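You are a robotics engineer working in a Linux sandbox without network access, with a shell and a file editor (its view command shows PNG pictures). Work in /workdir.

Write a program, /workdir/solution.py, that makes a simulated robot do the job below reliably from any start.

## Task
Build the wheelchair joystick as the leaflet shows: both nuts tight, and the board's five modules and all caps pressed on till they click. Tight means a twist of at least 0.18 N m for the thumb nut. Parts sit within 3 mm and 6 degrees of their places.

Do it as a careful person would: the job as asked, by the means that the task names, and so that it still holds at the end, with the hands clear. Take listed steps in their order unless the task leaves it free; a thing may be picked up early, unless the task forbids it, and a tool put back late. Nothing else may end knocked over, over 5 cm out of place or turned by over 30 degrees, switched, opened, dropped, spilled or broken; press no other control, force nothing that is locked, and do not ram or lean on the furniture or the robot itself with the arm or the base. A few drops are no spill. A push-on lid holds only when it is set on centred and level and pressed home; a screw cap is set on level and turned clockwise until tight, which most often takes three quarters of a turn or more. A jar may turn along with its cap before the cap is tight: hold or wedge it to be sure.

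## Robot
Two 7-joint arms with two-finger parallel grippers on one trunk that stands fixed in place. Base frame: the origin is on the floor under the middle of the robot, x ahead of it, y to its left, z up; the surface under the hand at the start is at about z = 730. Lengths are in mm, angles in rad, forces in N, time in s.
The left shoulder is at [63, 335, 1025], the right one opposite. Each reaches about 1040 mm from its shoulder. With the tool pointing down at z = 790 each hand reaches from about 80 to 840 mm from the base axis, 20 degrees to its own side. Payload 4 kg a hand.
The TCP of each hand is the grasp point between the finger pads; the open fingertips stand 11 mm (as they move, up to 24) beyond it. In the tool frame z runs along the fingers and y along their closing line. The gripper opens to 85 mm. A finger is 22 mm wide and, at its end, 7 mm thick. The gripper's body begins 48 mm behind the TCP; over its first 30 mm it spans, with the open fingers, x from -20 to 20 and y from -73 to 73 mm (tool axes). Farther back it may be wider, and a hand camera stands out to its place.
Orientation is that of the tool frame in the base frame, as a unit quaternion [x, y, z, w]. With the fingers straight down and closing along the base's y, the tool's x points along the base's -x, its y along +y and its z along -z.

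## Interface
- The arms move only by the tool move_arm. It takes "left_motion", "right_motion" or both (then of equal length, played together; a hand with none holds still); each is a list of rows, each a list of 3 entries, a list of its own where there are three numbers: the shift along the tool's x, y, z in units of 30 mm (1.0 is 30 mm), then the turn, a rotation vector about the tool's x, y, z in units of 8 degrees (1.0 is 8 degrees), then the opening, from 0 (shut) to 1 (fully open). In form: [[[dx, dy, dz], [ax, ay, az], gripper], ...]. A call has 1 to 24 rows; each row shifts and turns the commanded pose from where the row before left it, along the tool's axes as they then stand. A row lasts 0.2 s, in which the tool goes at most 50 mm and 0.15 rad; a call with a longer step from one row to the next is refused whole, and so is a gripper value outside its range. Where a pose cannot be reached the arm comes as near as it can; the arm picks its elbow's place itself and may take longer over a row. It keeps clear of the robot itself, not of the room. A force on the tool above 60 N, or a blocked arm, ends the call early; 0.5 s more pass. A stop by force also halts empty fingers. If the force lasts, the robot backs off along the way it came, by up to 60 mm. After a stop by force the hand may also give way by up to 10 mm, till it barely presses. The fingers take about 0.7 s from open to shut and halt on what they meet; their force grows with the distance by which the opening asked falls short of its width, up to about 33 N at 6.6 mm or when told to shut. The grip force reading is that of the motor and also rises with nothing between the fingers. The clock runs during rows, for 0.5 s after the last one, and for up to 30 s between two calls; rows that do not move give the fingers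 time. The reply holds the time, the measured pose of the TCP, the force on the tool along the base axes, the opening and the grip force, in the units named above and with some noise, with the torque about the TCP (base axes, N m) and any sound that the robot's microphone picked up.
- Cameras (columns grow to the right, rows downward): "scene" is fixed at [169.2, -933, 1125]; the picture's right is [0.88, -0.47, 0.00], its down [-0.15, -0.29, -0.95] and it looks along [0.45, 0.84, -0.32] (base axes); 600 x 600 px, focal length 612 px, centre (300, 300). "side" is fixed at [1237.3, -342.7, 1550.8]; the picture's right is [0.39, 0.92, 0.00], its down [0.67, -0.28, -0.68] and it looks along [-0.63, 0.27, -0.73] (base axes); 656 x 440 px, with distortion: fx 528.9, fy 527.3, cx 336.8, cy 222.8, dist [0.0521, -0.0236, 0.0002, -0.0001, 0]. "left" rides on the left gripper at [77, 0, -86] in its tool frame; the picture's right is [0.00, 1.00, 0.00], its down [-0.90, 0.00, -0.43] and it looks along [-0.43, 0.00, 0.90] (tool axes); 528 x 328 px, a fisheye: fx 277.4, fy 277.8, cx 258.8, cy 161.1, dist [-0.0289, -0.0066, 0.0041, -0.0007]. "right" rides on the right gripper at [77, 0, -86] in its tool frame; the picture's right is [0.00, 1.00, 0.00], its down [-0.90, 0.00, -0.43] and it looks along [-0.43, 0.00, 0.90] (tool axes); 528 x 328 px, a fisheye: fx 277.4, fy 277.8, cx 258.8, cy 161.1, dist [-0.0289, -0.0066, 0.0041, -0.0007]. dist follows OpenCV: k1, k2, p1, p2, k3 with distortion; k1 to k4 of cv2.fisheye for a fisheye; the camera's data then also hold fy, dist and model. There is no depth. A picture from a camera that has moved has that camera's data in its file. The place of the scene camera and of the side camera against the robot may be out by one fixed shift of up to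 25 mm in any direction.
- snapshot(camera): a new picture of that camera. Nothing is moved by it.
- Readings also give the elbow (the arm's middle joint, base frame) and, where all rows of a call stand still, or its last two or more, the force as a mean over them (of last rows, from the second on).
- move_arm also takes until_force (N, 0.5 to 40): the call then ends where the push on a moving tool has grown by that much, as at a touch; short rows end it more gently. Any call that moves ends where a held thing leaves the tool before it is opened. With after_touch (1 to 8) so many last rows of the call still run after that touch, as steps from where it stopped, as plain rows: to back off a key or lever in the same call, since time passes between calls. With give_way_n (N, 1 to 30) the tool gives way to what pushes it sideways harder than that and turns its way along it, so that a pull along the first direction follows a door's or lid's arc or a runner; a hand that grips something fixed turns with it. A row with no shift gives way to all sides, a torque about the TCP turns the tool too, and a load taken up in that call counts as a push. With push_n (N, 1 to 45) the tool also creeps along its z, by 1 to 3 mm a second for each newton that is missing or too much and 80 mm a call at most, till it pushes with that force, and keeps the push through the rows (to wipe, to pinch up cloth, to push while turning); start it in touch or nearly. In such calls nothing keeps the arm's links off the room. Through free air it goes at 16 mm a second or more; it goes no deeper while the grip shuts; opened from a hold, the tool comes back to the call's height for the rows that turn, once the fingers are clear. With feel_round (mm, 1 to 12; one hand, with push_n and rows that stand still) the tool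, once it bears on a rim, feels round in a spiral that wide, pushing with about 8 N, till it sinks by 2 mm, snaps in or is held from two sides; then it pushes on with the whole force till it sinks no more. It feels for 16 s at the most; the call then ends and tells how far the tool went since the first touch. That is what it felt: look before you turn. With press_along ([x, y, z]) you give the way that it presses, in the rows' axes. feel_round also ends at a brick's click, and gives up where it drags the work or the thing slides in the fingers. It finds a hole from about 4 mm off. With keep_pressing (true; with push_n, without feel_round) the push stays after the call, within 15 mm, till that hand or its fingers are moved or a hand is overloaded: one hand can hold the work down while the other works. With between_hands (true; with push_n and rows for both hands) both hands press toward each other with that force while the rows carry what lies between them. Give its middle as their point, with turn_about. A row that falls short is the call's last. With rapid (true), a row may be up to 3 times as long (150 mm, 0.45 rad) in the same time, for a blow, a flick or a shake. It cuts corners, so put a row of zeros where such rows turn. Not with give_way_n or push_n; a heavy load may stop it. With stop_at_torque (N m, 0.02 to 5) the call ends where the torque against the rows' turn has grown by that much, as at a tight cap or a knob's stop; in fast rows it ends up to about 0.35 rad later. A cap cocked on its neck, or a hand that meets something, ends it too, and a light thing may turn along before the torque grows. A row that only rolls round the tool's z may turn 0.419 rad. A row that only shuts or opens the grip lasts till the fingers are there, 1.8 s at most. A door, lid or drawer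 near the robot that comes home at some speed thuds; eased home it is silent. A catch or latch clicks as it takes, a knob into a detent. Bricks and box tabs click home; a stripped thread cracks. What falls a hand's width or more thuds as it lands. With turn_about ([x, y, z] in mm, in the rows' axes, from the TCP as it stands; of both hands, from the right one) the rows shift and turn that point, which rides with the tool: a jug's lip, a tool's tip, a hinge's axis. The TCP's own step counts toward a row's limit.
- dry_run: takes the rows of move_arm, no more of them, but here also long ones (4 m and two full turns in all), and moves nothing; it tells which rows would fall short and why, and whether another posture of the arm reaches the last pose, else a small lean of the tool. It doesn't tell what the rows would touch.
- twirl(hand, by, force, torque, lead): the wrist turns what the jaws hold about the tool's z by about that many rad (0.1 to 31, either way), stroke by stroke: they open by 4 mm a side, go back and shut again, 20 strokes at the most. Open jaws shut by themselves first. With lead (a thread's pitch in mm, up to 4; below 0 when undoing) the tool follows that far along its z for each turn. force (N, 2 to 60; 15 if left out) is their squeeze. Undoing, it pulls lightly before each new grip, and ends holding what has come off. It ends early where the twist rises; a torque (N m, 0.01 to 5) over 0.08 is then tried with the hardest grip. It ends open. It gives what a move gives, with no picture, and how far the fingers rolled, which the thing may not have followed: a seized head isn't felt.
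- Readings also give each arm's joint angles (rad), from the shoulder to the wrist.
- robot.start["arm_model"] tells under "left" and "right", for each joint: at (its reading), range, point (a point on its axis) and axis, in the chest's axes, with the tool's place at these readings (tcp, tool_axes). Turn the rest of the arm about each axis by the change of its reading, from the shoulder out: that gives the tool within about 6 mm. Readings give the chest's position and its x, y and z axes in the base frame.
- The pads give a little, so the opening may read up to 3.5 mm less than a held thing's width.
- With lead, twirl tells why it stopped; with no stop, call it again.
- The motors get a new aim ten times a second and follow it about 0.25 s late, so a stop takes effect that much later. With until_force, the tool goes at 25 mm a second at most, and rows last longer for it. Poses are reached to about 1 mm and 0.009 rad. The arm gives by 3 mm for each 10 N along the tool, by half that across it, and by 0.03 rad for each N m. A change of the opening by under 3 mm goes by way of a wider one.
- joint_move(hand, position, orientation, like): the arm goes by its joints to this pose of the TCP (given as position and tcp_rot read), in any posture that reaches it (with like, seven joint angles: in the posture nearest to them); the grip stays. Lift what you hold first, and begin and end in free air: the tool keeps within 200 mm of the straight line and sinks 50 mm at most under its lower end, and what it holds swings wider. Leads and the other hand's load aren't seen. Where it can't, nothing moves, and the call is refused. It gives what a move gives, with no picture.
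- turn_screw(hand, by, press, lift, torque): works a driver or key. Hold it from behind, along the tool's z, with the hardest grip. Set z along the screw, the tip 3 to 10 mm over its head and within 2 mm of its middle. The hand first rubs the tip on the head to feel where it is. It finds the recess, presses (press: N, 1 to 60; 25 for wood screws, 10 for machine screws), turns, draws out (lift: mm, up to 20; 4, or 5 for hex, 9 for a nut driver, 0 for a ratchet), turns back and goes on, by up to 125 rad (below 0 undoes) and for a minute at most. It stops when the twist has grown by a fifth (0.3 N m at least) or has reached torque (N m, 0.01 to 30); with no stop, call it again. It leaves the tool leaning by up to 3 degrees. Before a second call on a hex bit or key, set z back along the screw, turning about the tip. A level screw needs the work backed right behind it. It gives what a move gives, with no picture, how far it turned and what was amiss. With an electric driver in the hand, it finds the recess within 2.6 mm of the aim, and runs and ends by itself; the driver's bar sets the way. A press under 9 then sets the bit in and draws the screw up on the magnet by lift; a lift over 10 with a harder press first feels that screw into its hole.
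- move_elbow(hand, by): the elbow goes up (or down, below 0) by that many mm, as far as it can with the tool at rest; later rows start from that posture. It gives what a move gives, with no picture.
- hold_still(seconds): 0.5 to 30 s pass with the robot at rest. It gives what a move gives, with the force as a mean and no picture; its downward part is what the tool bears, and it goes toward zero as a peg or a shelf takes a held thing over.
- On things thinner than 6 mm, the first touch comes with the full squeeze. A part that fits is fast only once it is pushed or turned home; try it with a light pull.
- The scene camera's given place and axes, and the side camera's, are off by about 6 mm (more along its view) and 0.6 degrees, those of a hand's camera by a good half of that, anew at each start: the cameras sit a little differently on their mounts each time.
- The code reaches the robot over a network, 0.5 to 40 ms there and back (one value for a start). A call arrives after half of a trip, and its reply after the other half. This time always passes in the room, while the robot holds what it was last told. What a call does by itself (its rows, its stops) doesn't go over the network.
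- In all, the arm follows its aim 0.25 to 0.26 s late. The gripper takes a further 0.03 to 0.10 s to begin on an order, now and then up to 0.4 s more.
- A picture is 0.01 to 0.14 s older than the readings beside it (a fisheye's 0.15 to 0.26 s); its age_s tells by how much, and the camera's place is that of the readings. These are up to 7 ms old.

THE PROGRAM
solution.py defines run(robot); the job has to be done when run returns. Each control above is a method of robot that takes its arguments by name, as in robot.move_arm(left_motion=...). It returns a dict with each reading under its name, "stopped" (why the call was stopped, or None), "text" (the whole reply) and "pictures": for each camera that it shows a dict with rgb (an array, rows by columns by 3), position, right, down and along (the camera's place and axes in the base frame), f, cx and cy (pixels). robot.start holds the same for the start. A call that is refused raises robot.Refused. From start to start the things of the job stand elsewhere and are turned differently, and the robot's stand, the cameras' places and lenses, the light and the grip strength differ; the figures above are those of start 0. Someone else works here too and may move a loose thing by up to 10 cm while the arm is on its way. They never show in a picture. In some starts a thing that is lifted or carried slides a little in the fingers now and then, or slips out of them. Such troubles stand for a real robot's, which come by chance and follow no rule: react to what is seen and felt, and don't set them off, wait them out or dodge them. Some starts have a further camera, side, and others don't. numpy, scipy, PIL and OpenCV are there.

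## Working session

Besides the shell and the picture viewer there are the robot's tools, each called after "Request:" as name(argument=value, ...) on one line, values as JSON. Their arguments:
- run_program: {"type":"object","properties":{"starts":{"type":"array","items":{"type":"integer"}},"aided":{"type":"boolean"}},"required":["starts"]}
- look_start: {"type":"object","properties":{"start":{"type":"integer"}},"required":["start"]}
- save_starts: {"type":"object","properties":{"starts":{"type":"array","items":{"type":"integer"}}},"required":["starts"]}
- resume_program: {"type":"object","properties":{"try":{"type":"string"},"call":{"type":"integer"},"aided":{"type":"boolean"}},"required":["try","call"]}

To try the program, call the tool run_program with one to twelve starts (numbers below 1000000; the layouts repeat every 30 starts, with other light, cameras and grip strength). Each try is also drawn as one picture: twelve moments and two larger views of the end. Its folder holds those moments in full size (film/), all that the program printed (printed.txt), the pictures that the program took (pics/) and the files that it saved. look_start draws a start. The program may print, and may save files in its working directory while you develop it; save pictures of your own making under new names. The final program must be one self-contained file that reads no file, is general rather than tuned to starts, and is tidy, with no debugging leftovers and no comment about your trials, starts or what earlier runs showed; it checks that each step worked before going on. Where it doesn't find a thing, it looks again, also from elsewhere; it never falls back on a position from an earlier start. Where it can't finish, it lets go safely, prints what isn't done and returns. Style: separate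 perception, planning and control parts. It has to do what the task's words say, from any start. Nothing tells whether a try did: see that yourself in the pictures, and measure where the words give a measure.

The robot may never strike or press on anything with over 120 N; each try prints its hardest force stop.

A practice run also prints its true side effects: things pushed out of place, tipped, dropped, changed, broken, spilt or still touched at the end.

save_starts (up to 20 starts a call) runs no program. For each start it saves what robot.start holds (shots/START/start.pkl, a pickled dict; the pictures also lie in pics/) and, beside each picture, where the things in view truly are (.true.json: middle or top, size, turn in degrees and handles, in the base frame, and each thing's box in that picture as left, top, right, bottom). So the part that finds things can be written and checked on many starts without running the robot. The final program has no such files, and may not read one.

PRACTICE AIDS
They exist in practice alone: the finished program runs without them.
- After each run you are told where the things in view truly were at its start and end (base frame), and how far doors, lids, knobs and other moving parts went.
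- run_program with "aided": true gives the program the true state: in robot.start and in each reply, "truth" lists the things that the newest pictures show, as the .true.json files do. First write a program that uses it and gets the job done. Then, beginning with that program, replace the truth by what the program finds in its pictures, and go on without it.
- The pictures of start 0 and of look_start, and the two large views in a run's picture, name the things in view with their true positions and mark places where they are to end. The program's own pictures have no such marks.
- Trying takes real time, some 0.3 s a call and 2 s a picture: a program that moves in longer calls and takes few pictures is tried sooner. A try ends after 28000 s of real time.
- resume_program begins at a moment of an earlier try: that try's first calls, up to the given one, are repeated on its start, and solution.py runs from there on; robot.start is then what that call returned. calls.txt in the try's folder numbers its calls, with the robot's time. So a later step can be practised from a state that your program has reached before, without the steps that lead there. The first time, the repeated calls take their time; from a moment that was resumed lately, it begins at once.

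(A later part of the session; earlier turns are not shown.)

```bash
cd /workdir && cat src/50_plan.py
```

```text
# ======================================================================================
# Planning: reach, clearance, grasps, free places and routes
# ======================================================================================

SIDES = {"left": 1, "right": -1}
DOWNWARD = np.diag([-1.0, 1.0, -1.0, 1.0])
LOOK_BACK = 60.0                    # how far behind a grasp the hand stands to look at the part
WORK_PLACE = np.array([480.0, 0.0])  # where both arms reach well
QUARTER_TURNS = [(-0.55, math.pi / 2), (0.98, -math.pi / 2)]     # the tool's pitch at the grasp, and its change
NO_WAY = math.inf


def tool_pose(position, yaw, tilt=(0, 0, 0)):
    """The tool pointing down, at yaw 0 with its camera towards the robot, then tilted."""
    return rigid(position, tilt) @ pose(yaw=yaw) @ DOWNWARD


def tool_angles(T):
    axis = np.array([T[1, 2], -T[0, 2], 0.0])
    tilt = unit(axis) * math.atan2(np.linalg.norm(axis), -T[2, 2])
    return yaw_of(rigid(turn=-tilt) @ T @ DOWNWARD), tilt


def backed(T, distance):
    return T @ pose(z=-distance)


def wrist_of(hand, T):
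    """Where the wrist is, seen from the shoulder."""
    return T[:3, 3] - 310 * T[:3, 2] - (63, 335 * SIDES[hand], 1025)


def bearing_of(hand, T):
    return math.atan2(*wrist_of(hand, T)[1::-1])


def roll_of(hand, T):
    """The turn of the tool against the arm, which must stay between 0 and a full turn."""
    return (tool_angles(T)[0] - bearing_of(hand, T)) % (2 * math.pi)


def strain(hand, T):
    """How awkward a pose of the tool is for an arm: 0 at ease, NO_WAY out of reach."""
    reach, across = np.linalg.norm(wrist_of(hand, T)), -SIDES[hand] * T[1, 3]
    if not 265 < reach < 712 or across > 300:
        return NO_WAY
    roll = abs(wrap(roll_of(hand, T)))
    if roll < 0.25:
        return NO_WAY
    return max(0, reach - 650) / 60 + max(0, 330 - reach) / 40 + max(0, across - 100) / 100 + 4 * max(0, 0.7 - roll)


def hand_bodies(opening, load=()):
    """The shapes that move with the tool, with their poses in its frame."""
    return [(hand_shape(round(opening)), np.eye(4)), (wrist_shape(), np.eye(4)), *load]


def clearance(bodies, T, obstacles, most):
    """How near the bodies come to the obstacles with the tool at T, up to most."""
    for (body, local), (shape, at) in itertools.product(bodies, obstacles):
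        most = gap(shape, at, body, T @ local, most)
        if most <= 0:
            break
    return most


def cleared(bodies, T, obstacles, margin, direction=UP):
    """T, moved along direction till the bodies are clear of the obstacles by margin."""
    while (room := clearance(bodies, T, obstacles, margin)) < margin:
        T = shifted(T, direction * max(3, margin - room))
    return T


def working_cost(hand, T, width, obstacles, back):
    """The cost of working at T and as far as back behind it, and an opening that has room there."""
    cost = max(strain(hand, T), strain(hand, backed(T, back)))
    if cost == NO_WAY:
        return NO_WAY, width
    options, shut = [], clearance(hand_bodies(width), T, obstacles, 3)
    if shut < 1:
        return NO_WAY, width
    for spare, narrowness in ((14, 0), (9, 0.7), (5, 1.5)):
        room = clearance(hand_bodies(width + spare), T, obstacles, 8)
        options.append((narrowness + 8 / room - 1 if room > 1 else NO_WAY, width + spare))
        if room > 5:
            break
    crowding, opening = min(options)
    return cost + crowding + 3 / shut - 1, opening


@dataclass
class Stop:
    """A pose of the tool at which a part is gripped or let go, with the opening of the fingers there."""
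    cost: float
    tool: np.ndarray
    opening: float
    place: np.ndarray               # the pose of the part there


@dataclass
class Transfer:
    """A way to move a part: to its seat if there is no spot, else to that spot on the table."""
    part: Part
    hand: str
    pick: Stop
    hold: np.ndarray                # the part in the tool frame
    width: float
    spot: Stop = None


def holds_of(part, floor, pitch=0.0):
    """The ways to hold an upright part that stands at that height: its pose in the tool frame, width and cost."""
    sine = math.sin(pitch)
    usable = [grip for grip in part.grips if floor + grip.height > TABLE]
    for (rank, grip), flip in itertools.product(enumerate(usable), (0, math.pi)):
        if flip and not (part.period or grip.x):
            continue
        tips = pose(grip.x, 0, grip.height + 11 * abs(sine), grip.yaw + flip) @ pose(-11 * sine * math.cos(pitch))
        yield inverse(backed(tips @ rigid(turn=(0, pitch, 0)) @ DOWNWARD, finger_tip(grip.width))), grip.width, 2 * rank


def stops_at(hand, poses, hold, width, obstacles, back):
    """The usable stops for a part at any of the poses, the cheapest first."""
    stops = []
    for T in poses:
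        cost, opening = working_cost(hand, T @ inverse(hold), width, obstacles, back)
        if cost < NO_WAY:
            stops.append(Stop(cost, T @ inverse(hold), opening, T))
    return sorted(stops, key=lambda stop: stop.cost)


def seat_stops(scene, hand, part, hold, width):
    """The stops at the seat of a part, from which it can also be lifted clear of the assembly."""
    seat = scene.base.pose @ part.seat
    over_stick = abs(part.seat[0, 3] - STICK_X) < part.shape.high[0]
    back = max(LOOK_BACK, over_stick * (scene.base.shape.high[2] + 16 - part.seat[2, 3]))
    return stops_at(hand, part.equivalents(seat), hold, width, scene.shapes(part), back)


def cheapest_pair(hand, picks, places):
    """The cost of the best pick and place, counting the turn of the wrist between them, and the pick."""
    rolls = [[roll_of(hand, stop.tool) for stop in stops] for stops in (picks, places)]
    return min(((pick.cost + place.cost + 0.15 * abs(a - b), pick) for pick, a in zip(picks, rolls[0])
                for place, b in zip(places, rolls[1])), key=lambda pair: pair[0], default=(NO_WAY, None))


def plan_transfer(scene, part, active):
    """How to take a part to its seat, or to a spot from where that can be done; None if there is no way."""
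    if lean_of(part.pose) > 0.3:
        return plan_righting(scene, part)
    obstacles = scene.shapes(part)

    @lru_cache
    def seatings(floor):
        return [(hand, hold, width, cost, places) for hand in HANDS for hold, width, cost in holds_of(part, floor)
                if (places := seat_stops(scene, hand, part, hold, width))]

    def direct(T):
        options = []
        for hand, hold, width, extra, places in seatings(T[2, 3]):
            picks = stops_at(hand, part.equivalents(T), hold, width, obstacles, LOOK_BACK)
            cost, pick = cheapest_pair(hand, picks, places)
            options.append((cost + extra + 0.5 * (hand != active), Transfer(part, hand, pick, hold, width)))
        return min(options, key=lambda option: option[0], default=(NO_WAY, None))

    cost, transfer = direct(part.pose)
    if cost < NO_WAY or not seatings(TABLE):
        return transfer
    least = min(extra + places[0].cost for *_, extra, places in seatings(TABLE))
    return plan_ferry(scene, part, (scene.base.pose @ part.seat)[:2, 3], lambda T: direct(T)[0] < least + 2)


def seats_in_reach(T, limit):
    """Whether, with the base at T, each of its ends is within the reach of an arm."""
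    return all(any(290 < np.linalg.norm(wrist_of(hand, tool_pose(apply(T, (x, 0, z)), 0))) < limit for hand in HANDS)
               for x, z in ((STUD_X, 140), (-STUD_X, 140), (STICK_X, 170), (0, 160)))


def plan_base_move(scene):
    return plan_ferry(scene, scene.base, WORK_PLACE, lambda T: seats_in_reach(T, 685))


def plan_ferry(scene, part, goal, suits):
    """How to take a part to a free spot near goal that suits; the tool is pitched or rolled if need be."""
    obstacles, transfers = scene.shapes(part), []
    for pitch, roll in itertools.product((0, 0.27, -0.27, 0.52, 0.79), (0, 0.13, -0.13)):
        if transfers and transfers[0].pick.cost < 2 * abs(pitch) + 20 * abs(roll):
            continue
        for hand, (hold, width, extra) in itertools.product(HANDS, holds_of(part, TABLE, pitch)):
            tips = pose(z=finger_tip(width))
            rolled = pose(z=abs(roll) * width / 2) @ tips @ rigid(turn=(roll, 0, 0)) @ inverse(tips) @ hold
            for pick in stops_at(hand, part.equivalents(part.pose), rolled, width, obstacles, LOOK_BACK)[:1]:
                pick.cost += extra + 2 * abs(pitch) + 20 * abs(roll)
                transfers.append(Transfer(part, hand, pick, hold, width))
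        transfers.sort(key=lambda transfer: transfer.pick.cost)
    for transfer in transfers[:4]:
        transfer.spot = plan_spot(scene, part, transfer.hand, transfer.hold, transfer.width,
                                  shifted(part.pose, UP * (TABLE - part.pose[2, 3])), goal, suits)
        if transfer.spot:
            return transfer
    return None


def turning_holds(part, T, pitch, turn):
    """Ways to hold a fallen part at T with the tool at that pitch, and to turn it about the fingers' closing line.

    Gives the part's pose in the tool frame, its width, and its pose when it lies on the table again.
    """
    middle, widths = apply(T, part.shape.middle), {grip.yaw: grip.width for grip in part.grips}
    for same, (yaw, width), flip in itertools.product(part.equivalents(T), widths.items(), (0, math.pi)):
        closing = (same @ pose(yaw=yaw + flip))[:3, 1]
        after = part.resting(rigid(turn=turn * closing) @ T)
        if abs(closing[2]) > 0.1 or (turn and after[2, 2] < T[2, 2] + 0.5):
            continue
        tips = pose(*middle, math.atan2(-closing[0], closing[1])) @ rigid(turn=(0, pitch, 0)) @ DOWNWARD @ pose(z=6)
        for lying in (np.eye(4), after @ inverse(T)):
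            lowest = apply(lying @ tips, [(-11, 0, 0), (11, 0, 0)])[:, 2].min()
            tips = shifted(tips, lying[2, :3] * max(0, TABLE + 2 - lowest))
        yield inverse(backed(tips, finger_tip(width))) @ T, width, shifted(after, [*T[:2, 3], 0])


def plan_righting(scene, part):
    """How to turn a fallen part a quarter nearer to upright, or else to lay it where that can be done."""
    obstacles = scene.shapes(part)

    def picks(T, ways):
        options = [(pick.cost + abs(pitch), Transfer(part, hand, pick, hold, width), after)
                   for pitch, turn in ways for hold, width, after in turning_holds(part, T, pitch, turn)
                   for hand in HANDS for pick in stops_at(hand, [T], hold, width, obstacles, LOOK_BACK)]
        return sorted(options, key=lambda option: option[0])

    def suits(T):
        return any(cost < 1.5 for cost, *_ in picks(T, QUARTER_TURNS[:1]))

    for ways, test in ((QUARTER_TURNS, lambda T: True), ([(0, 0), (0.35, 0)], suits)):
        for _, transfer, after in picks(part.pose, ways)[:3]:
            transfer.spot = plan_spot(scene, part, transfer.hand, transfer.hold, transfer.width, after, WORK_PLACE, test)
            if transfer.spot:
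                return transfer
    return None


def plan_spot(scene, part, hand, hold, width, start, goal, suits=lambda T: True):
    """A stop at which the hand can set a part down on free table, lying as at start, on its way to goal."""
    obstacles, (x, y) = scene.shapes(part), np.mgrid[250:900:20, -600:600:20].reshape(2, -1)
    order = np.argsort(np.hypot(x - start[0, 3], y - start[1, 3]) + 1.3 * np.hypot(x - goal[0], y - goal[1]))
    yaws = math.pi / 6 * np.array([0, 1, -1, 2, -2, 3, -3, 4, -4, 5, -5, 6])
    load, stance = [(part.shape, hold)], shifted(start, [*-start[:2, 3], 0])
    for bodies, margin, dearest in ((load + hand_bodies(width), 25, 1.5), (load, 14, 5)):
        for i, yaw in itertools.product(order, yaws):
            T = pose(x[i], y[i], 0, yaw) @ stance
            tool = T @ inverse(hold)
            if any(cv2.pointPolygonTest(scene.area, corner[:2], False) < 0 for corner in apply(T, part.shape.corners)):
                continue
            if strain(hand, tool) < dearest and clearance(bodies, tool, obstacles, margin) >= margin:
                cost, opening = working_cost(hand, tool, width, obstacles, LOOK_BACK)
                if cost < dearest and suits(T):
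                    return Stop(cost, tool, opening, T)
    return None


def plan_vantages(scene, hand, point, distance, bodies):
    """Poses from which the camera of a hand sees the point from about that far, the easiest first."""
    obstacles, options = scene.shapes(), []
    for pitch, yaw in itertools.product((0, 0.35, 0.7), np.arange(0, 6.28, math.pi / 6)):
        T = backed(pose(*point[:2], TABLE, yaw) @ rigid(turn=(0, pitch, 0)) @ DOWNWARD, distance)
        if strain(hand, T) < NO_WAY and clearance(bodies, T, obstacles, 20) >= 20:
            options.append((strain(hand, T) + 2 * pitch, T))
    return sorted(options, key=lambda option: option[0])


def plan_seat_view(scene, hand, part, tool, bodies):
    """A pose near the seat from which the camera sees it past the held part."""
    half_x, half_y = np.abs(apply(bodies[-1][1], part.shape.corners)).max(0)[:2]
    shifts = [(0, side * (half_y + 50 + 0.35 * half_x)) for side in (1, -1)]
    options = []
    for penalty, (dx, dy) in zip((1, 1, 0, 2), shifts + [(-half_x - 18, 0), (0, 0)] * int(half_x < 40)):
        T = cleared(bodies, backed(tool, 25) @ pose(dx, dy), scene.shapes(), 24)
        T[2, 3] = max(T[2, 3], TABLE + 3 * half_x ** 0.8)
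        options.append((penalty + min(strain(hand, T), 10), T))
    return min(options, key=lambda option: option[0])[1]


def plan_stroke(scene, hand, tool, opening):
    """The longest turn of the tool about the upright through its TCP that has room: its first pose and its size."""
    step, bodies, obstacles = 0.1, hand_bodies(opening), scene.shapes()
    bearing = bearing_of(hand, tool)
    poses = [tool_pose(tool[:3, 3], bearing + roll) for roll in np.arange(5.4, 0.85, -step)]
    runs, count = ndimage.label([clearance(bodies, T, obstacles, 4) >= 4 for T in poses])
    longest = max((np.flatnonzero(runs == run + 1) for run in range(count)), key=len, default=[0])[:34]
    return poses[longest[0]], step * (len(longest) - 1)


def sweep(hand, start, roll, goal, step):
    """Poses one row apart on the straight way to goal; the tool turns the way that its wrist allows."""
    (yaw0, tilt0), (yaw1, tilt1) = tool_angles(start), tool_angles(goal)
    about = roll_of(hand, goal) - roll + bearing_of(hand, goal) - bearing_of(hand, start)
    turn = about + wrap(yaw1 - yaw0 - about)
    shift = goal[:3, 3] - start[:3, 3]
    count = math.ceil(max(1, np.linalg.norm(shift) / step, (abs(turn) + np.linalg.norm(tilt1 - tilt0)) / 0.14))
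    return [tool_pose(start[:3, 3] + share * shift, yaw0 + share * turn, tilt0 + share * (tilt1 - tilt0))
            for share in np.linspace(0, 1, count + 1)]


def plan_route(scene, hand, start, roll, goal, bodies, margin=16):
    """Poses that lead to goal clear of everything; a load is carried as low as that allows."""
    loaded, obstacles, routes = len(bodies) > 2, scene.shapes() + scene.hideouts(), []
    line = sweep(hand, start, roll, goal, 30 if loaded else 42)
    far = math.dist(start[:2, 3], goal[:2, 3]) > 60
    for bow in (0, 90, 180, -70, 270):
        path, needed = [], []
        for share, T in zip(np.linspace(0, 1, len(line)), line):
            T = shifted(T, (-bow * math.sin(math.pi * share), 0, 0))
            lowest = min(apply(T @ local, body.corners)[:, 2].min() for body, local in bodies)
            lift = TABLE + (25 if loaded else 100 * far) - lowest
            T = cleared(bodies, shifted(T, UP * (lift if loaded and far else max(lift, 0))), obstacles, margin)
            path.append(T)
            needed.append(T[2, 3])
        needed = ndimage.maximum_filter1d(needed, 3)
        heights = np.minimum(np.maximum.accumulate(needed), np.maximum.accumulate(needed[::-1])[::-1])
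        path = [shifted(T, UP * (z - T[2, 3])) for T, z in zip(path, heights)]
        reaches = np.array([np.linalg.norm(wrist_of(hand, T)) for T in path])
        excess = max(0, heights.max() - max(start[2, 3], goal[2, 3], TABLE + 170))
        cost = abs(bow) + 3 * excess + 40 * (max(0, reaches.max() - 720) + max(0, 255 - reaches.min()))
        routes.append((cost, path + [goal]))
        if cost < abs(bow) + 60 or not far:
            break
    return min(routes, key=lambda route: route[0])[1]


def spread_out(hand, vantages, count, roll):
    """So many easy vantages whose rolls lie well apart, in the order that suits a wrist at roll."""
    chosen = []
    for _ in range(min(count, len(vantages))):
        def merit(vantage):
            apart = min((abs(wrap(roll_of(hand, vantage[1]) - roll_of(hand, T))) for T in chosen), default=0)
            return 2 * min(apart, 5 / count) - vantage[0] - 0.1 * abs(roll_of(hand, vantage[1]) - roll)
        chosen.append(max(vantages, key=merit)[1])
    return sorted(chosen, key=lambda T: abs(roll_of(hand, T) - roll))


def plan_calibration(scene, hand, things, bodies):
    """Three vantages round the place, within easy reach, that has the most to show."""
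    def interest(point):
        near = sum(math.sqrt(thing.shape.radius) * math.exp(-(math.dist(thing.pose[:2, 3], point) / 110) ** 2)
                   for thing in things)
        return near / (1 + 3 * strain(hand, tool_pose((*point, TABLE + 150), math.pi)))
    point = max(itertools.product(range(380, 640, 30), range(-450, 451, 30)), key=interest)
    vantages = spread_out(hand, plan_vantages(scene, hand, point, 150, bodies), 3, math.pi - SIDES[hand] * 1.5)
    aside = [cleared(bodies, T @ pose(*shift), scene.shapes(), 20) for T, shift in zip(vantages, ((0, 55), (45, 0), (0, -55)))]
    return [T if strain(hand, T) < NO_WAY else centred for T, centred in zip(aside, vantages)]
```

```bash
cd /workdir && cat src/20_parts.py
```

```text
# ======================================================================================
# The parts of the joystick, the other things on the table, and the robot's hand
# ======================================================================================

TABLE_TOP = np.array([200.0, 194.0, 174.0])
STEEL, GREY, DARK, BLACK = (222, 225, 227), (146, 148, 151), (95, 97, 100), (70, 71, 71)
WHITE, LABEL, HOLE, SHADE = (242, 244, 240), (225, 225, 228), (28, 25, 18), (45, 45, 40)
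RED, ORANGE, YELLOW, BRASS = (196, 74, 70), (238, 135, 68), (242, 215, 82), (230, 198, 108)
GREEN, LACQUER, LIGHT_GREEN = (78, 172, 104), (83, 129, 96), (165, 210, 182)
BLUE, WOOD = (84, 116, 186), (196, 152, 108)

STICK_X, STUD_X, BOARD_X = -55.0, 102.0, 32.0
LEAFLET_WIDTH, LEAFLET_HEIGHT, LEAFLET_LEAN = 420.0, 297.0, 0.4
SMALL = 25.0                        # the radius under which a part may fall over in any way
CAP_PLACES = {"blue": (36, 15, BLUE), "red": (64, 15, RED), "green": (36, -15, GREEN), "yellow": (64, -15, YELLOW)}


def span(size, middle=0.0):
    return middle - size / 2, middle + size / 2


def base_shape():
    shape = Shape().box(span(239.6), span(59.6), (2, 10), STEEL)
    shape.frame(span(37.4, STICK_X), span(37.4), (10, 18.5), 2.7, BLACK)
    for x in (-STUD_X, STUD_X):
        shape.turned(x, 0, [(6.8, 10), (6.8, 43.3), (4, 43.3), (4, 59), (2.8, 61), (0, 61)], STEEL)
    for x in (-23, 85):
        for y in (-16.4, 16.4):
            shape.turned(x, y, [(4.3, 10), (4.3, 17.8), (0, 17.8)], BRASS)
        shape.turned(x, -16.4, [(1.9, 17.8), (1.9, 25), (0, 25)], STEEL)
    return shape


def board_shape():
    shape = Shape().box(span(122), span(46), (0, 2.5), LACQUER)
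    for x, length, width, colour in ((-36, 23, 33, BLACK), (-10, 17.1, 25.1, BLUE), (36, 9.1, 22, RED),
                                     (51.5, 9.1, 19.1, WHITE)):
        shape.frame(span(length, x), span(width), (2.5, 7.6), 2.2, colour)
    return shape.turned(15, 0, [(12.8, 2.5), (12.8, 7.6), (10.6, 6.1), (10.6, 2.5)], YELLOW)


def cover_shape():
    shape = Shape().box(span(239.6), span(59.6), (0, 37), DARK).label(span(26, -4), span(36), 37, SHADE)
    shape.spot(STICK_X, 0, 15, 37, SHADE).spot(-STUD_X, 0, 4.7, 37, HOLE).spot(STUD_X, 0, 4.7, 37, HOLE)
    for x, y, _ in CAP_PLACES.values():
        shape.turned(x, y, [(2.9, 37), (2.9, 43.5), (2, 45), (0, 45)], WHITE)
    return shape


def stick_shape():
    return Shape().box(span(35.7), span(35.7), (0, 21), GREY).turned(
        0, 0, [(5, 21), (5, 70), (3.4, 70), (3.4, 92), (2, 94), (0, 94)], STEEL)


def module_shape(size, colour, label, label_colour=LABEL):
    return Shape().box(span(size[0]), span(size[1]), (0, size[2]), colour).label(
        span(label[0]), span(label[1]), size[2], label_colour)


def handle_shape():
    shape = Shape().box(span(26), span(85), (0, 12), ORANGE).spot(0, 0, 4, 12, (80, 35, 18))
    for y in (-38, 38):
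        shape.box(span(26), span(9, y), (12, 36), ORANGE)
    return shape


def round_shape(profile, colour, hole=0.0, hole_colour=HOLE):
    shape = Shape().turned(0, 0, profile + [(hole, profile[-1][1])], colour)
    return shape.spot(0, 0, hole, profile[-1][1], hole_colour) if hole else shape


def nut_shape():
    return Shape().turned(0, 0, [(12.7, 0), (12.7, 13.6), (7, 13.6)], BLACK).turned(
        0, 0, [(7, 13.6), (4.7, 13.6)], BRASS).spot(0, 0, 4.7, 13.6, HOLE)


def rest_shape():
    """The wooden rest on which the circuit board lies at first."""
    shape = Shape().box(span(67), span(12), (0, 7), WOOD)
    for x in (-39, 39):
        shape.box(span(11, x), span(70), (0, 14), WOOD)
    return shape


def leaflet_shape():
    """The leaflet with the stand behind it, in the frame of the leaning sheet."""
    return Shape(7).box((-3, 110), span(LEAFLET_WIDTH + 10), (0, LEAFLET_HEIGHT + 5), WHITE)


@dataclass(eq=False)
class Thing:
    """Something on the table. Its pose is where it is believed to be, or None if that is unknown."""
    name: str
    shape: Shape
    period: float = 2 * math.pi     # the turn after which it looks the same; 0 if it is round
    floors: tuple = (0.0,)          # the heights above the table at which it may lie
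    pose: np.ndarray = None
    last_place: np.ndarray = None   # where it was lost, if it has been since it was last held
    ruled_out: list = field(default_factory=list)   # places where a close look did not show it

    def __post_init__(self):
        self.shape.finish()

    def stances(self):
        """The ways in which it may lie on the table, at the origin."""
        return [pose(z=TABLE + floor) for floor in self.floors]

    def resting(self, T):
        """The stance that has the turn of T."""
        turn = rigid(turn=turn_of(T))
        return shifted(turn, UP * (TABLE - apply(turn, self.shape.points)[:, 2].min()))

    def repeat(self, T):
        """The turn about the vertical after which it looks the same when it lies as in T."""
        return self.period if abs(T[2, 2]) > 0.9 else 2 * math.pi

    def equivalents(self, T):
        """The poses that come to the same as T."""
        return [T @ pose(yaw=yaw) for yaw in np.arange(0, 6.28, self.period or math.pi / 12)]

    def lose(self):
        self.last_place, self.pose = self.last_place if self.pose is None else self.pose[:3, 3], None


@dataclass(frozen=True)
class Grip:
    """A way to hold an upright part, in its own frame."""
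    width: float                    # its size between the fingers
    height: float = 2.0             # of the fingertips
    x: float = 0.0
    yaw: float = 0.0                # of the tool, or that plus pi


@dataclass(eq=False)
class Part(Thing):
    """A part of the joystick, with the way in which it is gripped and fitted."""
    seat: np.ndarray = None         # its place in the frame of the base
    carrier: str = None             # the part that guides it, if that is not the base
    grips: tuple = ()               # the best first
    rim: tuple = (2, 20)            # the heights over its seat between which it can catch on a rim
    clicks: bool = False
    thread: float = 0.0             # how far it is screwed down
    fitted: bool = False

    def stances(self):
        """A small or slender part that has been lost may also lie on a side or on its top."""
        small, slender, fallen = self.shape.radius < SMALL, self.shape.high[2] > 4 * self.shape.high[0], []
        if self.last_place is not None and (small or slender):
            fallen += [(math.pi / 2, yaw) for yaw in sorted({grip.yaw for grip in self.grips})]
            fallen += [(math.pi, 0)] if small else []
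        return super().stances() + [self.resting(rigid(turn=(0, tilt, 0)) @ pose(yaw=yaw)) for tilt, yaw in fallen]


def make_parts():
    """The parts in the order of the leaflet."""
    half, quarter, on_stick = math.pi, math.pi / 2, dict(carrier="stick unit", rim=(12, 80))
    parts = [
        Part("base", base_shape(), seat=pose(), grips=[Grip(60, 2.5)]),
        Part("stick unit", stick_shape(), quarter, seat=pose(STICK_X, 0, 10.2), grips=[Grip(10, 30)]),
        Part("centring cone", round_shape([(12, 0), (12, 8.7), (9, 12.7)], WHITE, 5.5, (90, 89, 86)), 0,
             seat=pose(STICK_X, 0, 31.8), grips=[Grip(23.6)], **on_stick),
        Part("circuit board", board_shape(), floors=(14, 0), seat=pose(BOARD_X, 0, 18.2),
             grips=[Grip(46, -4), Grip(29.2, 3.2, -7)]),
        Part("buzzer", round_shape([(9.9, 0), (9.9, 15.8)], YELLOW, 1.7), 0, seat=pose(BOARD_X + 15, 0, 21.1),
             carrier="circuit board", grips=[Grip(20, 7.5)], clicks=True)]
    for name, shape, x, grips in (
            ("fuse", module_shape((7.7, 20.6, 19), RED, (4.8, 12.7)), 36, [Grip(20.8, 8), Grip(8, 8, 0, quarter)]),
            ("radio module", module_shape((7.7, 17.7, 20.7), WHITE, (4.8, 11)), 51.5,
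             [Grip(18, 8, 3), Grip(8, 8, 0, quarter)]),
            ("display", module_shape((21.8, 31.8, 28), BLACK, (11.7, 24.6), LIGHT_GREEN), -36,
             [Grip(32, 12), Grip(22, 12, 0, quarter)]),
            ("relay", module_shape((15.8, 23.7, 18.7), BLUE, (9.8, 14.4)), -10, [Grip(24, 8), Grip(16, 8, 0, quarter)])):
        parts.append(Part(name, shape, half, seat=pose(BOARD_X + x, 0, 21.1), carrier="circuit board", grips=grips,
                          clicks=True))
    parts.append(Part("cover", cover_shape(), seat=pose(0, 0, 10.4), grips=[Grip(60, 17, 5)]))
    for name, x in (("first thumb nut", STUD_X), ("second thumb nut", -STUD_X)):
        parts.append(Part(name, nut_shape(), 0, seat=pose(x, 0, 47.5), grips=[Grip(25.3)], thread=8))
    for name, (x, y, colour) in CAP_PLACES.items():
        parts.append(Part(name + " cap", round_shape([(8.9, 0), (8.9, 12), (7.5, 14)], colour), 0,
                          seat=pose(x, y, 48.5), carrier="cover", grips=[Grip(17.8), Grip(17.8, 2, 5)], clicks=True))
    return parts + [
        Part("gaiter", round_shape([(24, 0), (24, 3), (18, 3), (8.5, 31)], BLACK, 5.7, (10, 10, 10)), 0,
             seat=pose(STICK_X, 0, 47.6), grips=[Grip(34.9, 4.5)], **on_stick),
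        Part("gaiter ring", Shape().turned(0, 0, [(27, 0), (27, 11), (20, 11), (20, 0)], WHITE), 0,
             seat=pose(STICK_X, 0, 50.7), grips=[Grip(54)], **on_stick),
        Part("handle", handle_shape(), half, seat=pose(STICK_X, 0, 80.6), grips=[Grip(26, yaw=quarter)], **on_stick),
        Part("handle cap", round_shape([(9.8, 0), (9.8, 15.7), (8.3, 18)], BLACK), 0, seat=pose(STICK_X, 0, 93.3),
             carrier="stick unit", grips=[Grip(20, 4)], clicks=True)]


class Scene:
    """What is believed about the things on the table. Fitted parts belong to the shape of the base."""

    def __init__(self):
        self.parts = make_parts()
        self.base, self.bare_base = self.parts[0], self.parts[0].shape
        self.rest = Thing("board rest", rest_shape(), math.pi)
        self.leaflet = Thing("leaflet", leaflet_shape())
        self.area = None            # a polygon inside which there is known to be table

    def part(self, name):
        return next(part for part in self.parts if part.name == name)

    def loose(self):
        return [part for part in self.parts if not part.fitted]

    def shapes(self, *but):
        """The shape and the pose of all that is known to be there."""
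        return [(thing.shape, thing.pose) for thing in (*self.loose(), self.rest, self.leaflet)
                if thing.pose is not None and thing not in but]

    def hideouts(self):
        """The shape and the pose of the space in which each lost part may be."""
        return [(drum_shape(round(part.shape.radius) + 100, round(part.shape.high[2] + part.floors[0])),
                 pose(*part.last_place[:2], TABLE))
                for part in self.loose() if part.pose is None and part.last_place is not None]

    def assembly(self, but):
        """The base and what is fitted to it, piece by piece."""
        return [(self.bare_base, self.base.pose)] + [
            (part.shape, self.base.pose @ part.seat) for part in self.parts if part.fitted and part is not but]

    def note_rest(self):
        """The rest is under the circuit board if that lies at its height."""
        board = self.part("circuit board").pose
        if board is not None and abs(board[2, 3] - TABLE - self.rest.shape.high[2]) < 1:
            self.rest.pose = shifted(board, UP * (TABLE - board[2, 3]))

    def attach(self, part):
        part.fitted, part.pose = True, None
        self.base.shape = self.base.shape.joined(part.shape, part.seat[:3, 3])


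def finger_tip(opening):
    """How far the fingertips stand beyond the TCP; their links swing on an arc."""
    return math.sqrt(57.15 ** 2 - (opening / 2 - 4.9) ** 2) - 32.4


@lru_cache(maxsize=None)
def hand_shape(opening, margin=0.0):
    """The fingers, their links and the palm in the tool frame, grown by margin."""
    shape, half, tip = Shape(4), opening / 2, finger_tip(opening)
    swing = math.acos((half - 4.9) / 57.15) - math.radians(56.2)
    joint, elbow = np.array([half + 25.7, tip - 50]), np.array([30.6 + 31.8 * math.cos(swing), 31.8 * math.sin(swing) - 82.4])
    pieces = [(11, half, half + 7.5, tip - 37, tip), (8, half, half + 11.3, tip - 11, tip - 7.5),
              (8, half, half + 13, tip - 37, tip - 11),
              (14, half + 8, half + 22, tip - 46, tip - 32), (20, half - 2, half + 20, tip - 52, tip - 37),
              (14, half + 8, half + 32, tip - 58, tip - 42), (20, 0, half / 2 + 40, -95, -52)]
    pieces += [(14, y - 20, y + 6.5, z - 6.5, z + 6.5) for y, z in np.linspace(joint, elbow, 4)[1:]]
    for depth, inner, outer, back, front in pieces:
        for side in (-1, 1):
            shape.box(span(2 * (depth + margin)), sorted((side * (inner - margin), side * (outer + margin))),
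                      (back - margin, front + margin), BLACK)
    return shape.finish()


@lru_cache(maxsize=None)
def drum_shape(radius, height):
    return Shape(8).turned(0, 0, [(radius, 0), (radius, height), (0, height)], GREY).finish()


@lru_cache(maxsize=None)
def wrist_shape():
    """What lies behind the palm in the tool frame: the camera, the gripper's body and the wrist."""
    return Shape(8).box((20, 100), span(44), (-125, -70), BLACK).box((20, 75), span(92), (-195, -160), WHITE).turned(
        0, 0, [(44, -78), (44, -160), (50, -160), (50, -260), (60, -260), (60, -360)], BLACK).finish()
```

```bash
cd /workdir && cat src/32_find.py src/34_measure.py
```

```text
# ======================================================================================
# Perception: finding things on the table
# ======================================================================================

SEEN = 0.78     # the likeness from which a thing counts as seen


def correlate(image, template):
    return cv2.matchTemplate(np.ascontiguousarray(image, np.float32), np.ascontiguousarray(template, np.float32),
                             cv2.TM_CCORR)


def likeness(picture, valid, template, support, least=0.7):
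    """For every shift of template over picture, how alike the two are on support: 1 is the same."""
    picture, energy = picture * valid[..., None], (template ** 2).sum(-1)
    expected = np.maximum(correlate(valid, energy), least * energy.sum())
    return 2 * correlate(picture, template) / (correlate((picture ** 2).sum(-1), support) + expected + 1e-6)


def template_of(shape, T, eye, points, cell, softness, light=1.0):
    """The features of shape at T on a grid of points, and the cells on it or close to it."""
    _, colour, owner = render([(shape, T)], eye, unit(points - eye).reshape(-1, 3))
    colour, covered = (colour / TABLE_TOP).reshape(points.shape), (owner == 0).reshape(points.shape[:2])
    shadow = np.where(covered, light, 1 - 0.3 * blur(covered, 3 / cell))
    near = ndimage.distance_transform_edt(~covered) < 1.5 + 3.5 / cell
    return features(blur(colour * shadow[..., None], softness)), near


def grid(middle, cell, half_x, half_y):
    x, y = np.meshgrid(np.arange(-half_x, half_x + 1), np.arange(-half_y, half_y + 1), indexing="ij")
    return middle + cell * np.stack([x, y, 0 * x], -1)


def summit(scores):
    """The index of the highest score, to a fraction of a cell."""
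    i, j = np.unravel_index(scores.argmax(), scores.shape)
    padded = np.pad(scores, 1, mode="reflect")
    lines = padded[i:i + 3, j + 1], padded[i + 1, j:j + 3]
    return np.array([i, j]) + [0.5 * (a - c) / min(a - 2 * b + c, -1e-6) for a, b, c in lines]


def match(view, shape, poses, reach, others=(), light=1.0):
    """The likeness and the pose, of the poses shifted by up to reach, at which view shows shape best."""
    middle, eye = np.mean([apply(T, shape.middle) for T in poses], 0), view.eye
    pixel = np.linalg.norm(middle - eye) / view.focal[0]
    cell = max(pixel, shape.radius / 55)
    outline = np.vstack([apply(T, shape.points[::5]) for T in poses]) - eye
    extent = np.abs(eye + outline * (middle[2] - eye[2]) / np.minimum(outline[:, 2:], -20) - middle).max(0)
    slack = math.ceil(reach / cell)
    points = grid(middle, cell, *(np.minimum((extent[:2] + 4) / cell, 110).astype(int) + 3 + slack))
    pixels = view.project(points)
    valid = view.shows(pixels)
    if not valid.any():
        return 0.0, poses[0]
    hidden = render([*others, *view.carried], eye, unit(points - eye).reshape(-1, 3))[2].reshape(valid.shape) >= 0
    valid &= ~ndimage.binary_dilation(hidden, iterations=2)
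    picture, inner, best = view.sample(view.features, pixels), points[slack:-slack, slack:-slack], (0.0, poses[0])
    for T in poses:
        template, support = template_of(shape, T, eye, inner, cell, 0.9 * pixel / cell, light)
        scores = likeness(picture, valid, template, support, 0.3 if shape.radius > 100 else 0.6)
        if scores.max() > best[0]:
            best = float(scores.max()), shifted(T, [*(summit(scores) - slack) * cell, 0])
    return best


def turned_about_middle(shape, T, angles):
    pivot = pose(*apply(T, shape.middle))
    return [pivot @ pose(yaw=angle) @ inverse(pivot) @ T for angle in angles]


def yaw_step(shape):
    return float(np.clip(4.5 / shape.radius, 0.05, 0.4))


class Map:
    """The table from above, put together from the steepest of several views of each place."""

    CELL = 2.5

    def __init__(self, views, middle, half_size):
        self.points = grid(np.array([*middle[:2], TABLE + 10]), self.CELL, *(int(h / self.CELL) for h in half_size))
        self.views, self.picture = views, np.zeros(self.points.shape, np.float32)
        self.source, steepest = np.full(self.points.shape[:2], -1), np.full(self.points.shape[:2], 0.4)
        for index, view in enumerate(views):
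            pixels, steepness = view.project(self.points), unit(view.eye - self.points)[..., 2]
            better = view.shows(pixels) & (steepness > steepest)
            self.picture[better] = view.sample(view.features, pixels)[better]
            self.source[better], steepest[better] = index, steepness[better]
        self.valid = self.source >= 0

    def blank(self, shapes):
        """Takes things that are known out of the map."""
        for index, view in enumerate(self.views):
            own = np.nonzero(self.source == index)
            covered = render([*shapes, *view.carried], view.eye, unit(self.points[own] - view.eye))[2] >= 0
            self.valid[own[0][covered], own[1][covered]] = False

    def clutter(self, radius):
        """For each cell, how much of the ring just beyond that radius round it is not bare table."""
        half = int((radius + 32) / self.CELL)
        away = np.linalg.norm(grid(np.zeros(3), self.CELL, half, half), axis=-1)
        ring = (away > radius + 8) & (away < radius + 32)
        marked = np.clip(np.linalg.norm(self.picture, axis=-1) / 0.2 - 0.4, 0, 1) * self.valid
        return correlate(np.pad(marked, half), ring) / (correlate(np.pad(self.valid, half), ring) + 1)

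    def candidates(self, thing, stance, count):
        """The poses at which the map looks most like the thing, lying in that stance, with the clutter there."""
        shape, half = thing.shape, int(thing.shape.radius / self.CELL) + 4
        stance = shifted(stance, [*-apply(stance, shape.middle)[:2], 0])
        poses = [pose(yaw=yaw) @ stance for yaw in np.arange(0, thing.repeat(stance) or 1e-3, 1.5 * yaw_step(shape))]
        points, eye = grid(np.array([0, 0, TABLE]), self.CELL, half, half), np.array([0, 0, 5000.0])
        picture, valid = np.pad(self.picture, ((half, half), (half, half), (0, 0))), np.pad(self.valid, half)
        scores = np.array([likeness(picture, valid, *template_of(shape, T, eye, points, self.CELL, 0.7)) for T in poses])
        clutter = self.clutter(shape.radius)
        best = scores.max(0) - 0.45 * clutter
        peaks = np.argwhere((best == ndimage.maximum_filter(best, 9)) & (best > 0.2))
        return [(shifted(poses[scores[:, i, j].argmax()], [*self.points[i, j, :2], 0]), clutter[i, j])
                for i, j in sorted(peaks, key=lambda peak: -best[tuple(peak)])[:count]]

    def leaflet(self):
        """The pose of the leaflet: a printed band of its width, with bare table before and beside its foot."""
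        printed = np.where(self.valid, np.minimum(np.linalg.norm(self.picture, axis=-1) / 0.16, 1), 0.5)
        points, printed, best = grid(np.zeros(3), 2 * self.CELL, 56, 56), blur(printed, 1)[::2, ::2], (-1, None)
        for yaw in np.arange(-0.9, 0.9, 0.02):
            behind, beside, _ = np.moveaxis(apply(pose(yaw=-yaw), points), -1, 0)
            within, strip = np.abs(beside) < LEAFLET_WIDTH / 2, np.abs(beside) < LEAFLET_WIDTH / 2 + 35
            regions = ((1, within & (behind > 0) & (behind < 110)), (-0.7, within & (behind < 0) & (behind > -25)),
                       (-0.3, strip & ~within & (behind > 0) & (behind < 60)))
            scores = correlate(np.pad(printed, 56, constant_values=0.5), sum(w * r / r.sum() for w, r in regions))
            if scores.max() > best[0]:
                x, y = self.points[0, 0, :2] + 2 * self.CELL * summit(scores)
                best = scores.max(), pose(x, y, TABLE, yaw) @ rigid(turn=(0, LEAFLET_LEAN, 0))
        return best[1]


def steepest_views(views, point, count):
    seen = [view for view in views if view.shows(view.project(point[None]))[0]]
    return sorted(seen, key=lambda view: unit(point - view.eye)[2])[:count]


def examine(views, thing, T, others):
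    """The likeness and the pose of a thing near the rough pose T, from the two best of the views."""
    repeat, step = thing.repeat(T), yaw_step(thing.shape)
    angles = [flip + turn for flip in ((0, math.pi) if repeat > 4 else (0,))
              for turn in ((-step, 0, step) if repeat else (0,))]
    poses = turned_about_middle(thing.shape, T, angles)
    matches = [match(view, thing.shape, poses, 8 + 0.25 * thing.shape.radius, others)
               for view in steepest_views(views, apply(T, thing.shape.middle), 2)]
    return max(matches, key=lambda found: found[0], default=(0.0, T))


def guesses_for(table, thing, known):
    """The likeness and the pose of the thing at each place where the map suggests it."""
    guesses = []
    for rank, stance in enumerate(thing.stances()):
        for T, clutter in table.candidates(thing, stance, 3 if rank else 5):
            score, T = examine(table.views, thing, T, known)
            doubted = any(math.dist(place, T[:2, 3]) < 30 for place in thing.ruled_out)
            guesses.append((score - 0.2 * max(0, clutter - 0.15) - 0.05 * bool(rank) - 0.1 * doubted, T))
    return guesses


def search(table, scene, wanted):
    """Gives poses to those of the wanted things that the map shows: the large ones first, then the rest."""
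    wanted = sorted(wanted, key=lambda thing: -thing.shape.radius)
    small = [thing for thing in wanted if thing.shape.radius < 40]
    for group in [[thing] for thing in wanted if thing not in small] + [small] * bool(small):
        known = scene.shapes()
        table.blank(known)
        places, best = [], {}
        for row, thing in enumerate(group):
            for score, T in guesses_for(table, thing, known):
                middle = apply(T, thing.shape.middle)[:2]
                column = next((i for i, place in enumerate(places) if math.dist(place, middle) < 15), len(places))
                places += [middle] * (column == len(places))
                if score > best.get((row, column), (SEEN,))[0]:
                    best[row, column] = score, T
        scores = np.zeros((len(group), len(places)))
        for key, (score, _) in best.items():
            scores[key] = score - SEEN + 0.05
        for row, column in zip(*linear_sum_assignment(scores, maximize=True)):
            if (row, column) in best:
                group[row].pose = best[row, column][1]


def hints(table, scene, part):
    """Up to three places on the table that are worth a closer look for a part that was not found."""
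    table.blank(scene.shapes())
    places = []
    for _, T in sorted(guesses_for(table, part, scene.shapes()), key=lambda guess: -guess[0]):
        if cv2.pointPolygonTest(scene.area, T[:2, 3], True) > -200 and all(math.dist(T[:3, 3], p) > 60 for p in places):
            places.append(T[:3, 3])
    return places[:3]
# ======================================================================================
# Perception: fine measuring by edges, and calibration of the hand cameras
# ======================================================================================

@dataclass
class Edges:
    """Visible edge points of a shape in one view, and where the picture has them."""
    view: View
    points: np.ndarray
    normals: np.ndarray
    contrast: np.ndarray
    pixels: np.ndarray
    weights: np.ndarray = None

    def errors(self, camera_from_shape):
        return ((self.view.pixels(apply(camera_from_shape, self.points)) - self.pixels) * self.normals).sum(1)


def visible_edges(view, shape, T, others=()):
    """The edges of shape at T that view should show, with the change of colour across each."""
    eye = view.eye
    points, tangents = shape.edges(apply(inverse(T), eye))
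    world = apply(T, points)
    pixels = view.project(world)
    along = view.project(world + 0.1 * tangents @ T[:3, :3].T) - pixels
    distance = np.linalg.norm(world - eye, axis=1)
    seen = view.shows(pixels) & (np.linalg.norm(along, axis=1) * distance > 0.03 * view.focal[0])
    points, pixels, distance = points[seen], pixels[seen], distance[seen]
    normals = unit(along[seen]) @ np.array([[0.0, 1.0], [-1.0, 0.0]])
    rays = view.rays((pixels + np.array([-0.15, 0.15, -1.2, 1.2])[:, None, None] * normals).reshape(-1, 2))
    depth, colour, owner = render([(shape, T), *others], eye, rays)
    depth, colour, owner = depth.reshape(4, -1), colour.reshape(4, len(points), 3), owner.reshape(4, -1)
    own = (np.abs(depth[:2] - distance) < 1.5) & (owner[:2] == 0)
    keep = own.any(0) & (depth[:2].min(0) > distance - 1.5)
    keep &= (np.abs(depth[0] - depth[1]) > 3) | (np.linalg.norm(colour[1] - colour[0], axis=1) > 4)
    contrast = (colour[1] - colour[0] + colour[3] - colour[2]) / 2
    return Edges(view, points[keep], normals[keep], contrast[keep], pixels[keep])


def snap_edges(edges, reach):
    """Moves each edge point to the best matching edge of the picture within reach pixels."""
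    steps = np.arange(-reach - 1, reach + 1.01, 0.5)
    normals = edges.normals[:, None, None]
    sideways = normals[..., ::-1] * [1, -1] * np.array([-1.0, 0.0, 1.0])[:, None]
    taps = edges.pixels[:, None, None] + normals * steps[:, None, None] + sideways
    profile = edges.view.sample(edges.view.rgb, taps).mean(2)
    gradient = profile[:, 2:] - profile[:, :-2]
    trust = np.clip((np.linalg.norm(edges.contrast, axis=1, keepdims=True) - 25) / 50, 0, 0.85)
    signed = (gradient * unit(edges.contrast)[:, None]).sum(-1)
    unsigned = np.linalg.norm(gradient, axis=-1) * np.where(signed < 0, 1 - trust, 1)
    strength = trust * np.maximum(signed, 0) + (1 - trust) * unsigned
    left, mid, right, offsets = strength[:, :-2], strength[:, 1:-1], strength[:, 2:], steps[2:-2]
    merit = np.where((mid > left) & (mid >= right), np.sqrt(mid) * np.exp(-0.5 * (offsets / reach) ** 2), 0)
    best = np.arange(len(merit)), merit.argmax(1)
    curvature = np.minimum(left[best] - 2 * mid[best] + right[best], -1e-6)
    offset = offsets[best[1]] + 0.25 * np.clip((left[best] - right[best]) / curvature, -1, 1)
    weights = np.where(merit[best] > 0, np.clip((mid[best] - 2.5) / 18, 0, 1), 0)
    return replace(edges, pixels=edges.pixels + offset[:, None] * edges.normals, weights=weights)


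def robust_solve(errors, weights, spread, scale, start):
    """Parameters near start that make errors(parameters) small; spread is how far each may be from zero."""
    x, here = start.copy(), errors(start)
    steps = np.minimum(spread, 1.0) * 1e-3
    slope = np.column_stack([(errors(x + d) - here) / h for d, h in zip(np.diag(steps), steps)])
    for _ in range(4):
        trust = weights / (1 + (here / scale) ** 2) ** 2
        normal = slope.T @ (slope * trust[:, None]) + np.diag(1 / spread ** 2)
        x -= np.linalg.solve(normal, slope.T @ (trust * here) + x / spread ** 2)
        here = errors(x)
    return x, here


ON_TABLE = (5, 5, 0, 0, 0, 0.2)


def fit(view, shape, T, others=(), spread=ON_TABLE, pivot=None, reaches=(3, 2, 1.5)):
    """Fits shape to the edges of view by shifts and turns in the frame pivot, within spread.

    Returns the pose and the share of the shape's strong edges that the picture has there.
    """
    pivot = pose(*T[:3, 3]) if pivot is None else pivot
    spread, local, x, share = np.maximum(spread, 1e-5), inverse(pivot) @ T, np.zeros(6), 0.0
    camera = inverse(view.pose) @ pivot
    for reach in reaches:
        edges = visible_edges(view, shape, T, others)
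        if len(edges.points) < 12:
            return T, 0.0
        edges = snap_edges(edges, reach)
        x, errors = robust_solve(lambda x: edges.errors(camera @ rigid(x[:3], x[3:]) @ local), edges.weights,
                                 spread, reach / 2.5, x)
        T = pivot @ rigid(x[:3], x[3:]) @ local
        expected = np.minimum(np.linalg.norm(edges.contrast, axis=1), 80) + 1
        share = np.average((np.abs(errors) < 1) & (edges.weights > 0.2), weights=expected)
    return T, share


def calibrate(views, things):
    """Adjusts the camera's mount, and the poses of things, till the views of that camera agree."""
    mount, nominal = views[0].mount, Mount().pose
    sightings = []
    for view, thing in itertools.product(views, things):
        if np.linalg.norm(view.eye - thing.pose[:3, 3]) < 420:
            others = [(other.shape, other.pose) for other in things if other is not thing]
            score, T = match(view, thing.shape, [thing.pose], 15, others)
            if score > 0.75:
                sightings.append((view, thing, T, others))
    seen = [thing for thing in things if sum(thing is sighting[1] for sighting in sightings) > 1]
    sightings = [sighting for sighting in sightings if sighting[1] in seen]
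    spread = np.array([6, 6, 6, 0.02, 0.02, 0.02] + [10, 10, 0.2] * len(seen))
    x, first = np.zeros(len(spread)), [thing.pose for thing in seen]

    def unpack(x):
        return nominal @ rigid(x[:3], x[3:6]), {
            thing: T @ pose(dx, dy, 0, yaw) for thing, T, (dx, dy, yaw) in zip(seen, first, x[6:].reshape(-1, 3))}

    def errors(x):
        mounted, poses = unpack(x)
        return np.concatenate([edges.errors(inverse(edges.view.tool @ mounted) @ poses[thing])
                               for thing, edges in found])

    for reach, scale in ((3, 8), (4, 2), (3, 1.2), (2, 0.8), (1.5, 0.6)):
        found = [(thing, visible_edges(view, thing.shape, T if scale > 5 else thing.pose, others))
                 for view, thing, T, others in sightings]
        found = [(thing, snap_edges(edges, reach)) for thing, edges in found if len(edges.points) > 12]
        weights = np.concatenate([edges.weights for _, edges in found])
        x, residuals = robust_solve(errors, weights, spread, scale, x)
        mount.pose, poses = unpack(x)
        for thing in seen:
            thing.pose = poses[thing]
    return np.median(np.abs(residuals[weights > 0.3]))


def locate(view, scene, thing):
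    """Measures a thing near where it is believed to be; None if it is not there."""
    shape, others, step = thing.shape, scene.shapes(thing), yaw_step(thing.shape)
    towards = apply(thing.pose, shape.middle) - view.eye

    def in_line(T):
        middle = apply(T, shape.middle)
        return shifted(T, view.eye + towards * (middle[2] - view.eye[2]) / towards[2] - middle)

    if shape.radius < SMALL:
        families = [turned_about_middle(shape, stance, np.arange(0, thing.repeat(stance) or 1e-3, step / 2))
                    for stance in thing.stances()]
    else:
        rises = [TABLE + floor - thing.pose[2, 3] for floor in thing.floors] if len(thing.floors) > 1 else [0]
        angles = (-step, 0, step) if thing.repeat(thing.pose) else (0,)
        families = [turned_about_middle(shape, shifted(thing.pose, UP * rise), angles) for rise in rises]
    fits = []
    for family in families:
        score, T = match(view, shape, [in_line(T) for T in family], 14, others)
        if np.linalg.norm((apply(T, shape.middle) - apply(thing.pose, shape.middle))[:2]) > 10:
            score, T = match(view, shape, [T], 14, others)
        T, share = fit(view, shape, T, others + view.carried, ON_TABLE if thing.repeat(T) else (5, 5, 0, 0, 0, 0))
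        far = shape.radius > 100 and math.dist(T[:2, 3], thing.pose[:2, 3]) > 8
        if score > 0.5 and share > 0.35 and score + share / 3 > 0.75 and not far:
            fits.append((score + share, T))
    return max(fits, key=lambda found: found[0], default=(0, None))[1]


def still_there(view, scene, part):
    """Whether a part is where it was measured, seen with the fingers round it and in their shadow."""
    here, nearby = (match(view, part.shape, [part.pose], reach, scene.shapes(part), 0.8)[0] for reach in (1.5, 8))
    return here > max(0.35, nearby - 0.06)


def review(view, scene):
    """Checks the things that view should show well, and looks in it for those that are gone."""
    gone = []
    for thing in (*scene.loose(), scene.rest):
        if thing.pose is None or np.linalg.norm(thing.pose[:3, 3] - view.eye) > 340:
            continue
        points, others = apply(thing.pose, thing.shape.points[::7]), scene.shapes(thing)
        hidden = render(others + view.carried, view.eye, unit(points - view.eye))[2] >= 0
        if np.mean(view.shows(view.project(points)) & ~hidden) > 0.75:
            if match(view, thing.shape, [thing.pose], 8, others)[0] < 0.55:
                gone.append(thing)
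    for thing in gone:
        thing.lose()
    for thing in gone:
        search(Map([view], thing.last_place, (130 + thing.shape.radius,) * 2), scene, [thing])
    return gone


def measure_seat(view, scene, part):
    """The pose of the seat of a part, and the direction in which it goes off that seat."""
    base = scene.base.pose
    if part.carrier is None:
        return base @ part.seat, UP
    carrier = scene.part(part.carrier)
    loose = carrier.name == "stick unit"
    T, _ = fit(view, carrier.shape, base @ carrier.seat, scene.assembly(carrier) + view.carried,
               (0.4, 0.4, 0, 0.03, 0.03, 0) if loose else (0.7, 0.7, 0, 0, 0, 0.01), reaches=(4, 2, 1.5))
    return T @ inverse(carrier.seat) @ part.seat, T[:3, 2]


def measure_fitted(view, scene, part):
    """The pose of a part that was put on its seat, or None if the view does not show it there."""
    seat = scene.base.pose @ part.seat
    T, share = fit(view, part.shape, seat, scene.assembly(part), (2, 2, 0, 0, 0, 0.05 * bool(part.period)),
                   reaches=(4, 2, 1.5))
    return T if share > 0.2 else None


def measure_turned(view, scene, part):
    """The pose of a fitted part that is free to turn on its seat."""
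    seat, others = scene.base.pose @ part.seat, scene.assembly(part)
    poses = [seat @ pose(yaw=yaw) for yaw in np.arange(0, part.period, 0.06)]
    T = match(view, part.shape, poses, 4, [other for other in others if other[1][2, 3] > seat[2, 3]])[1]
    return fit(view, part.shape, T, others)[0]
```

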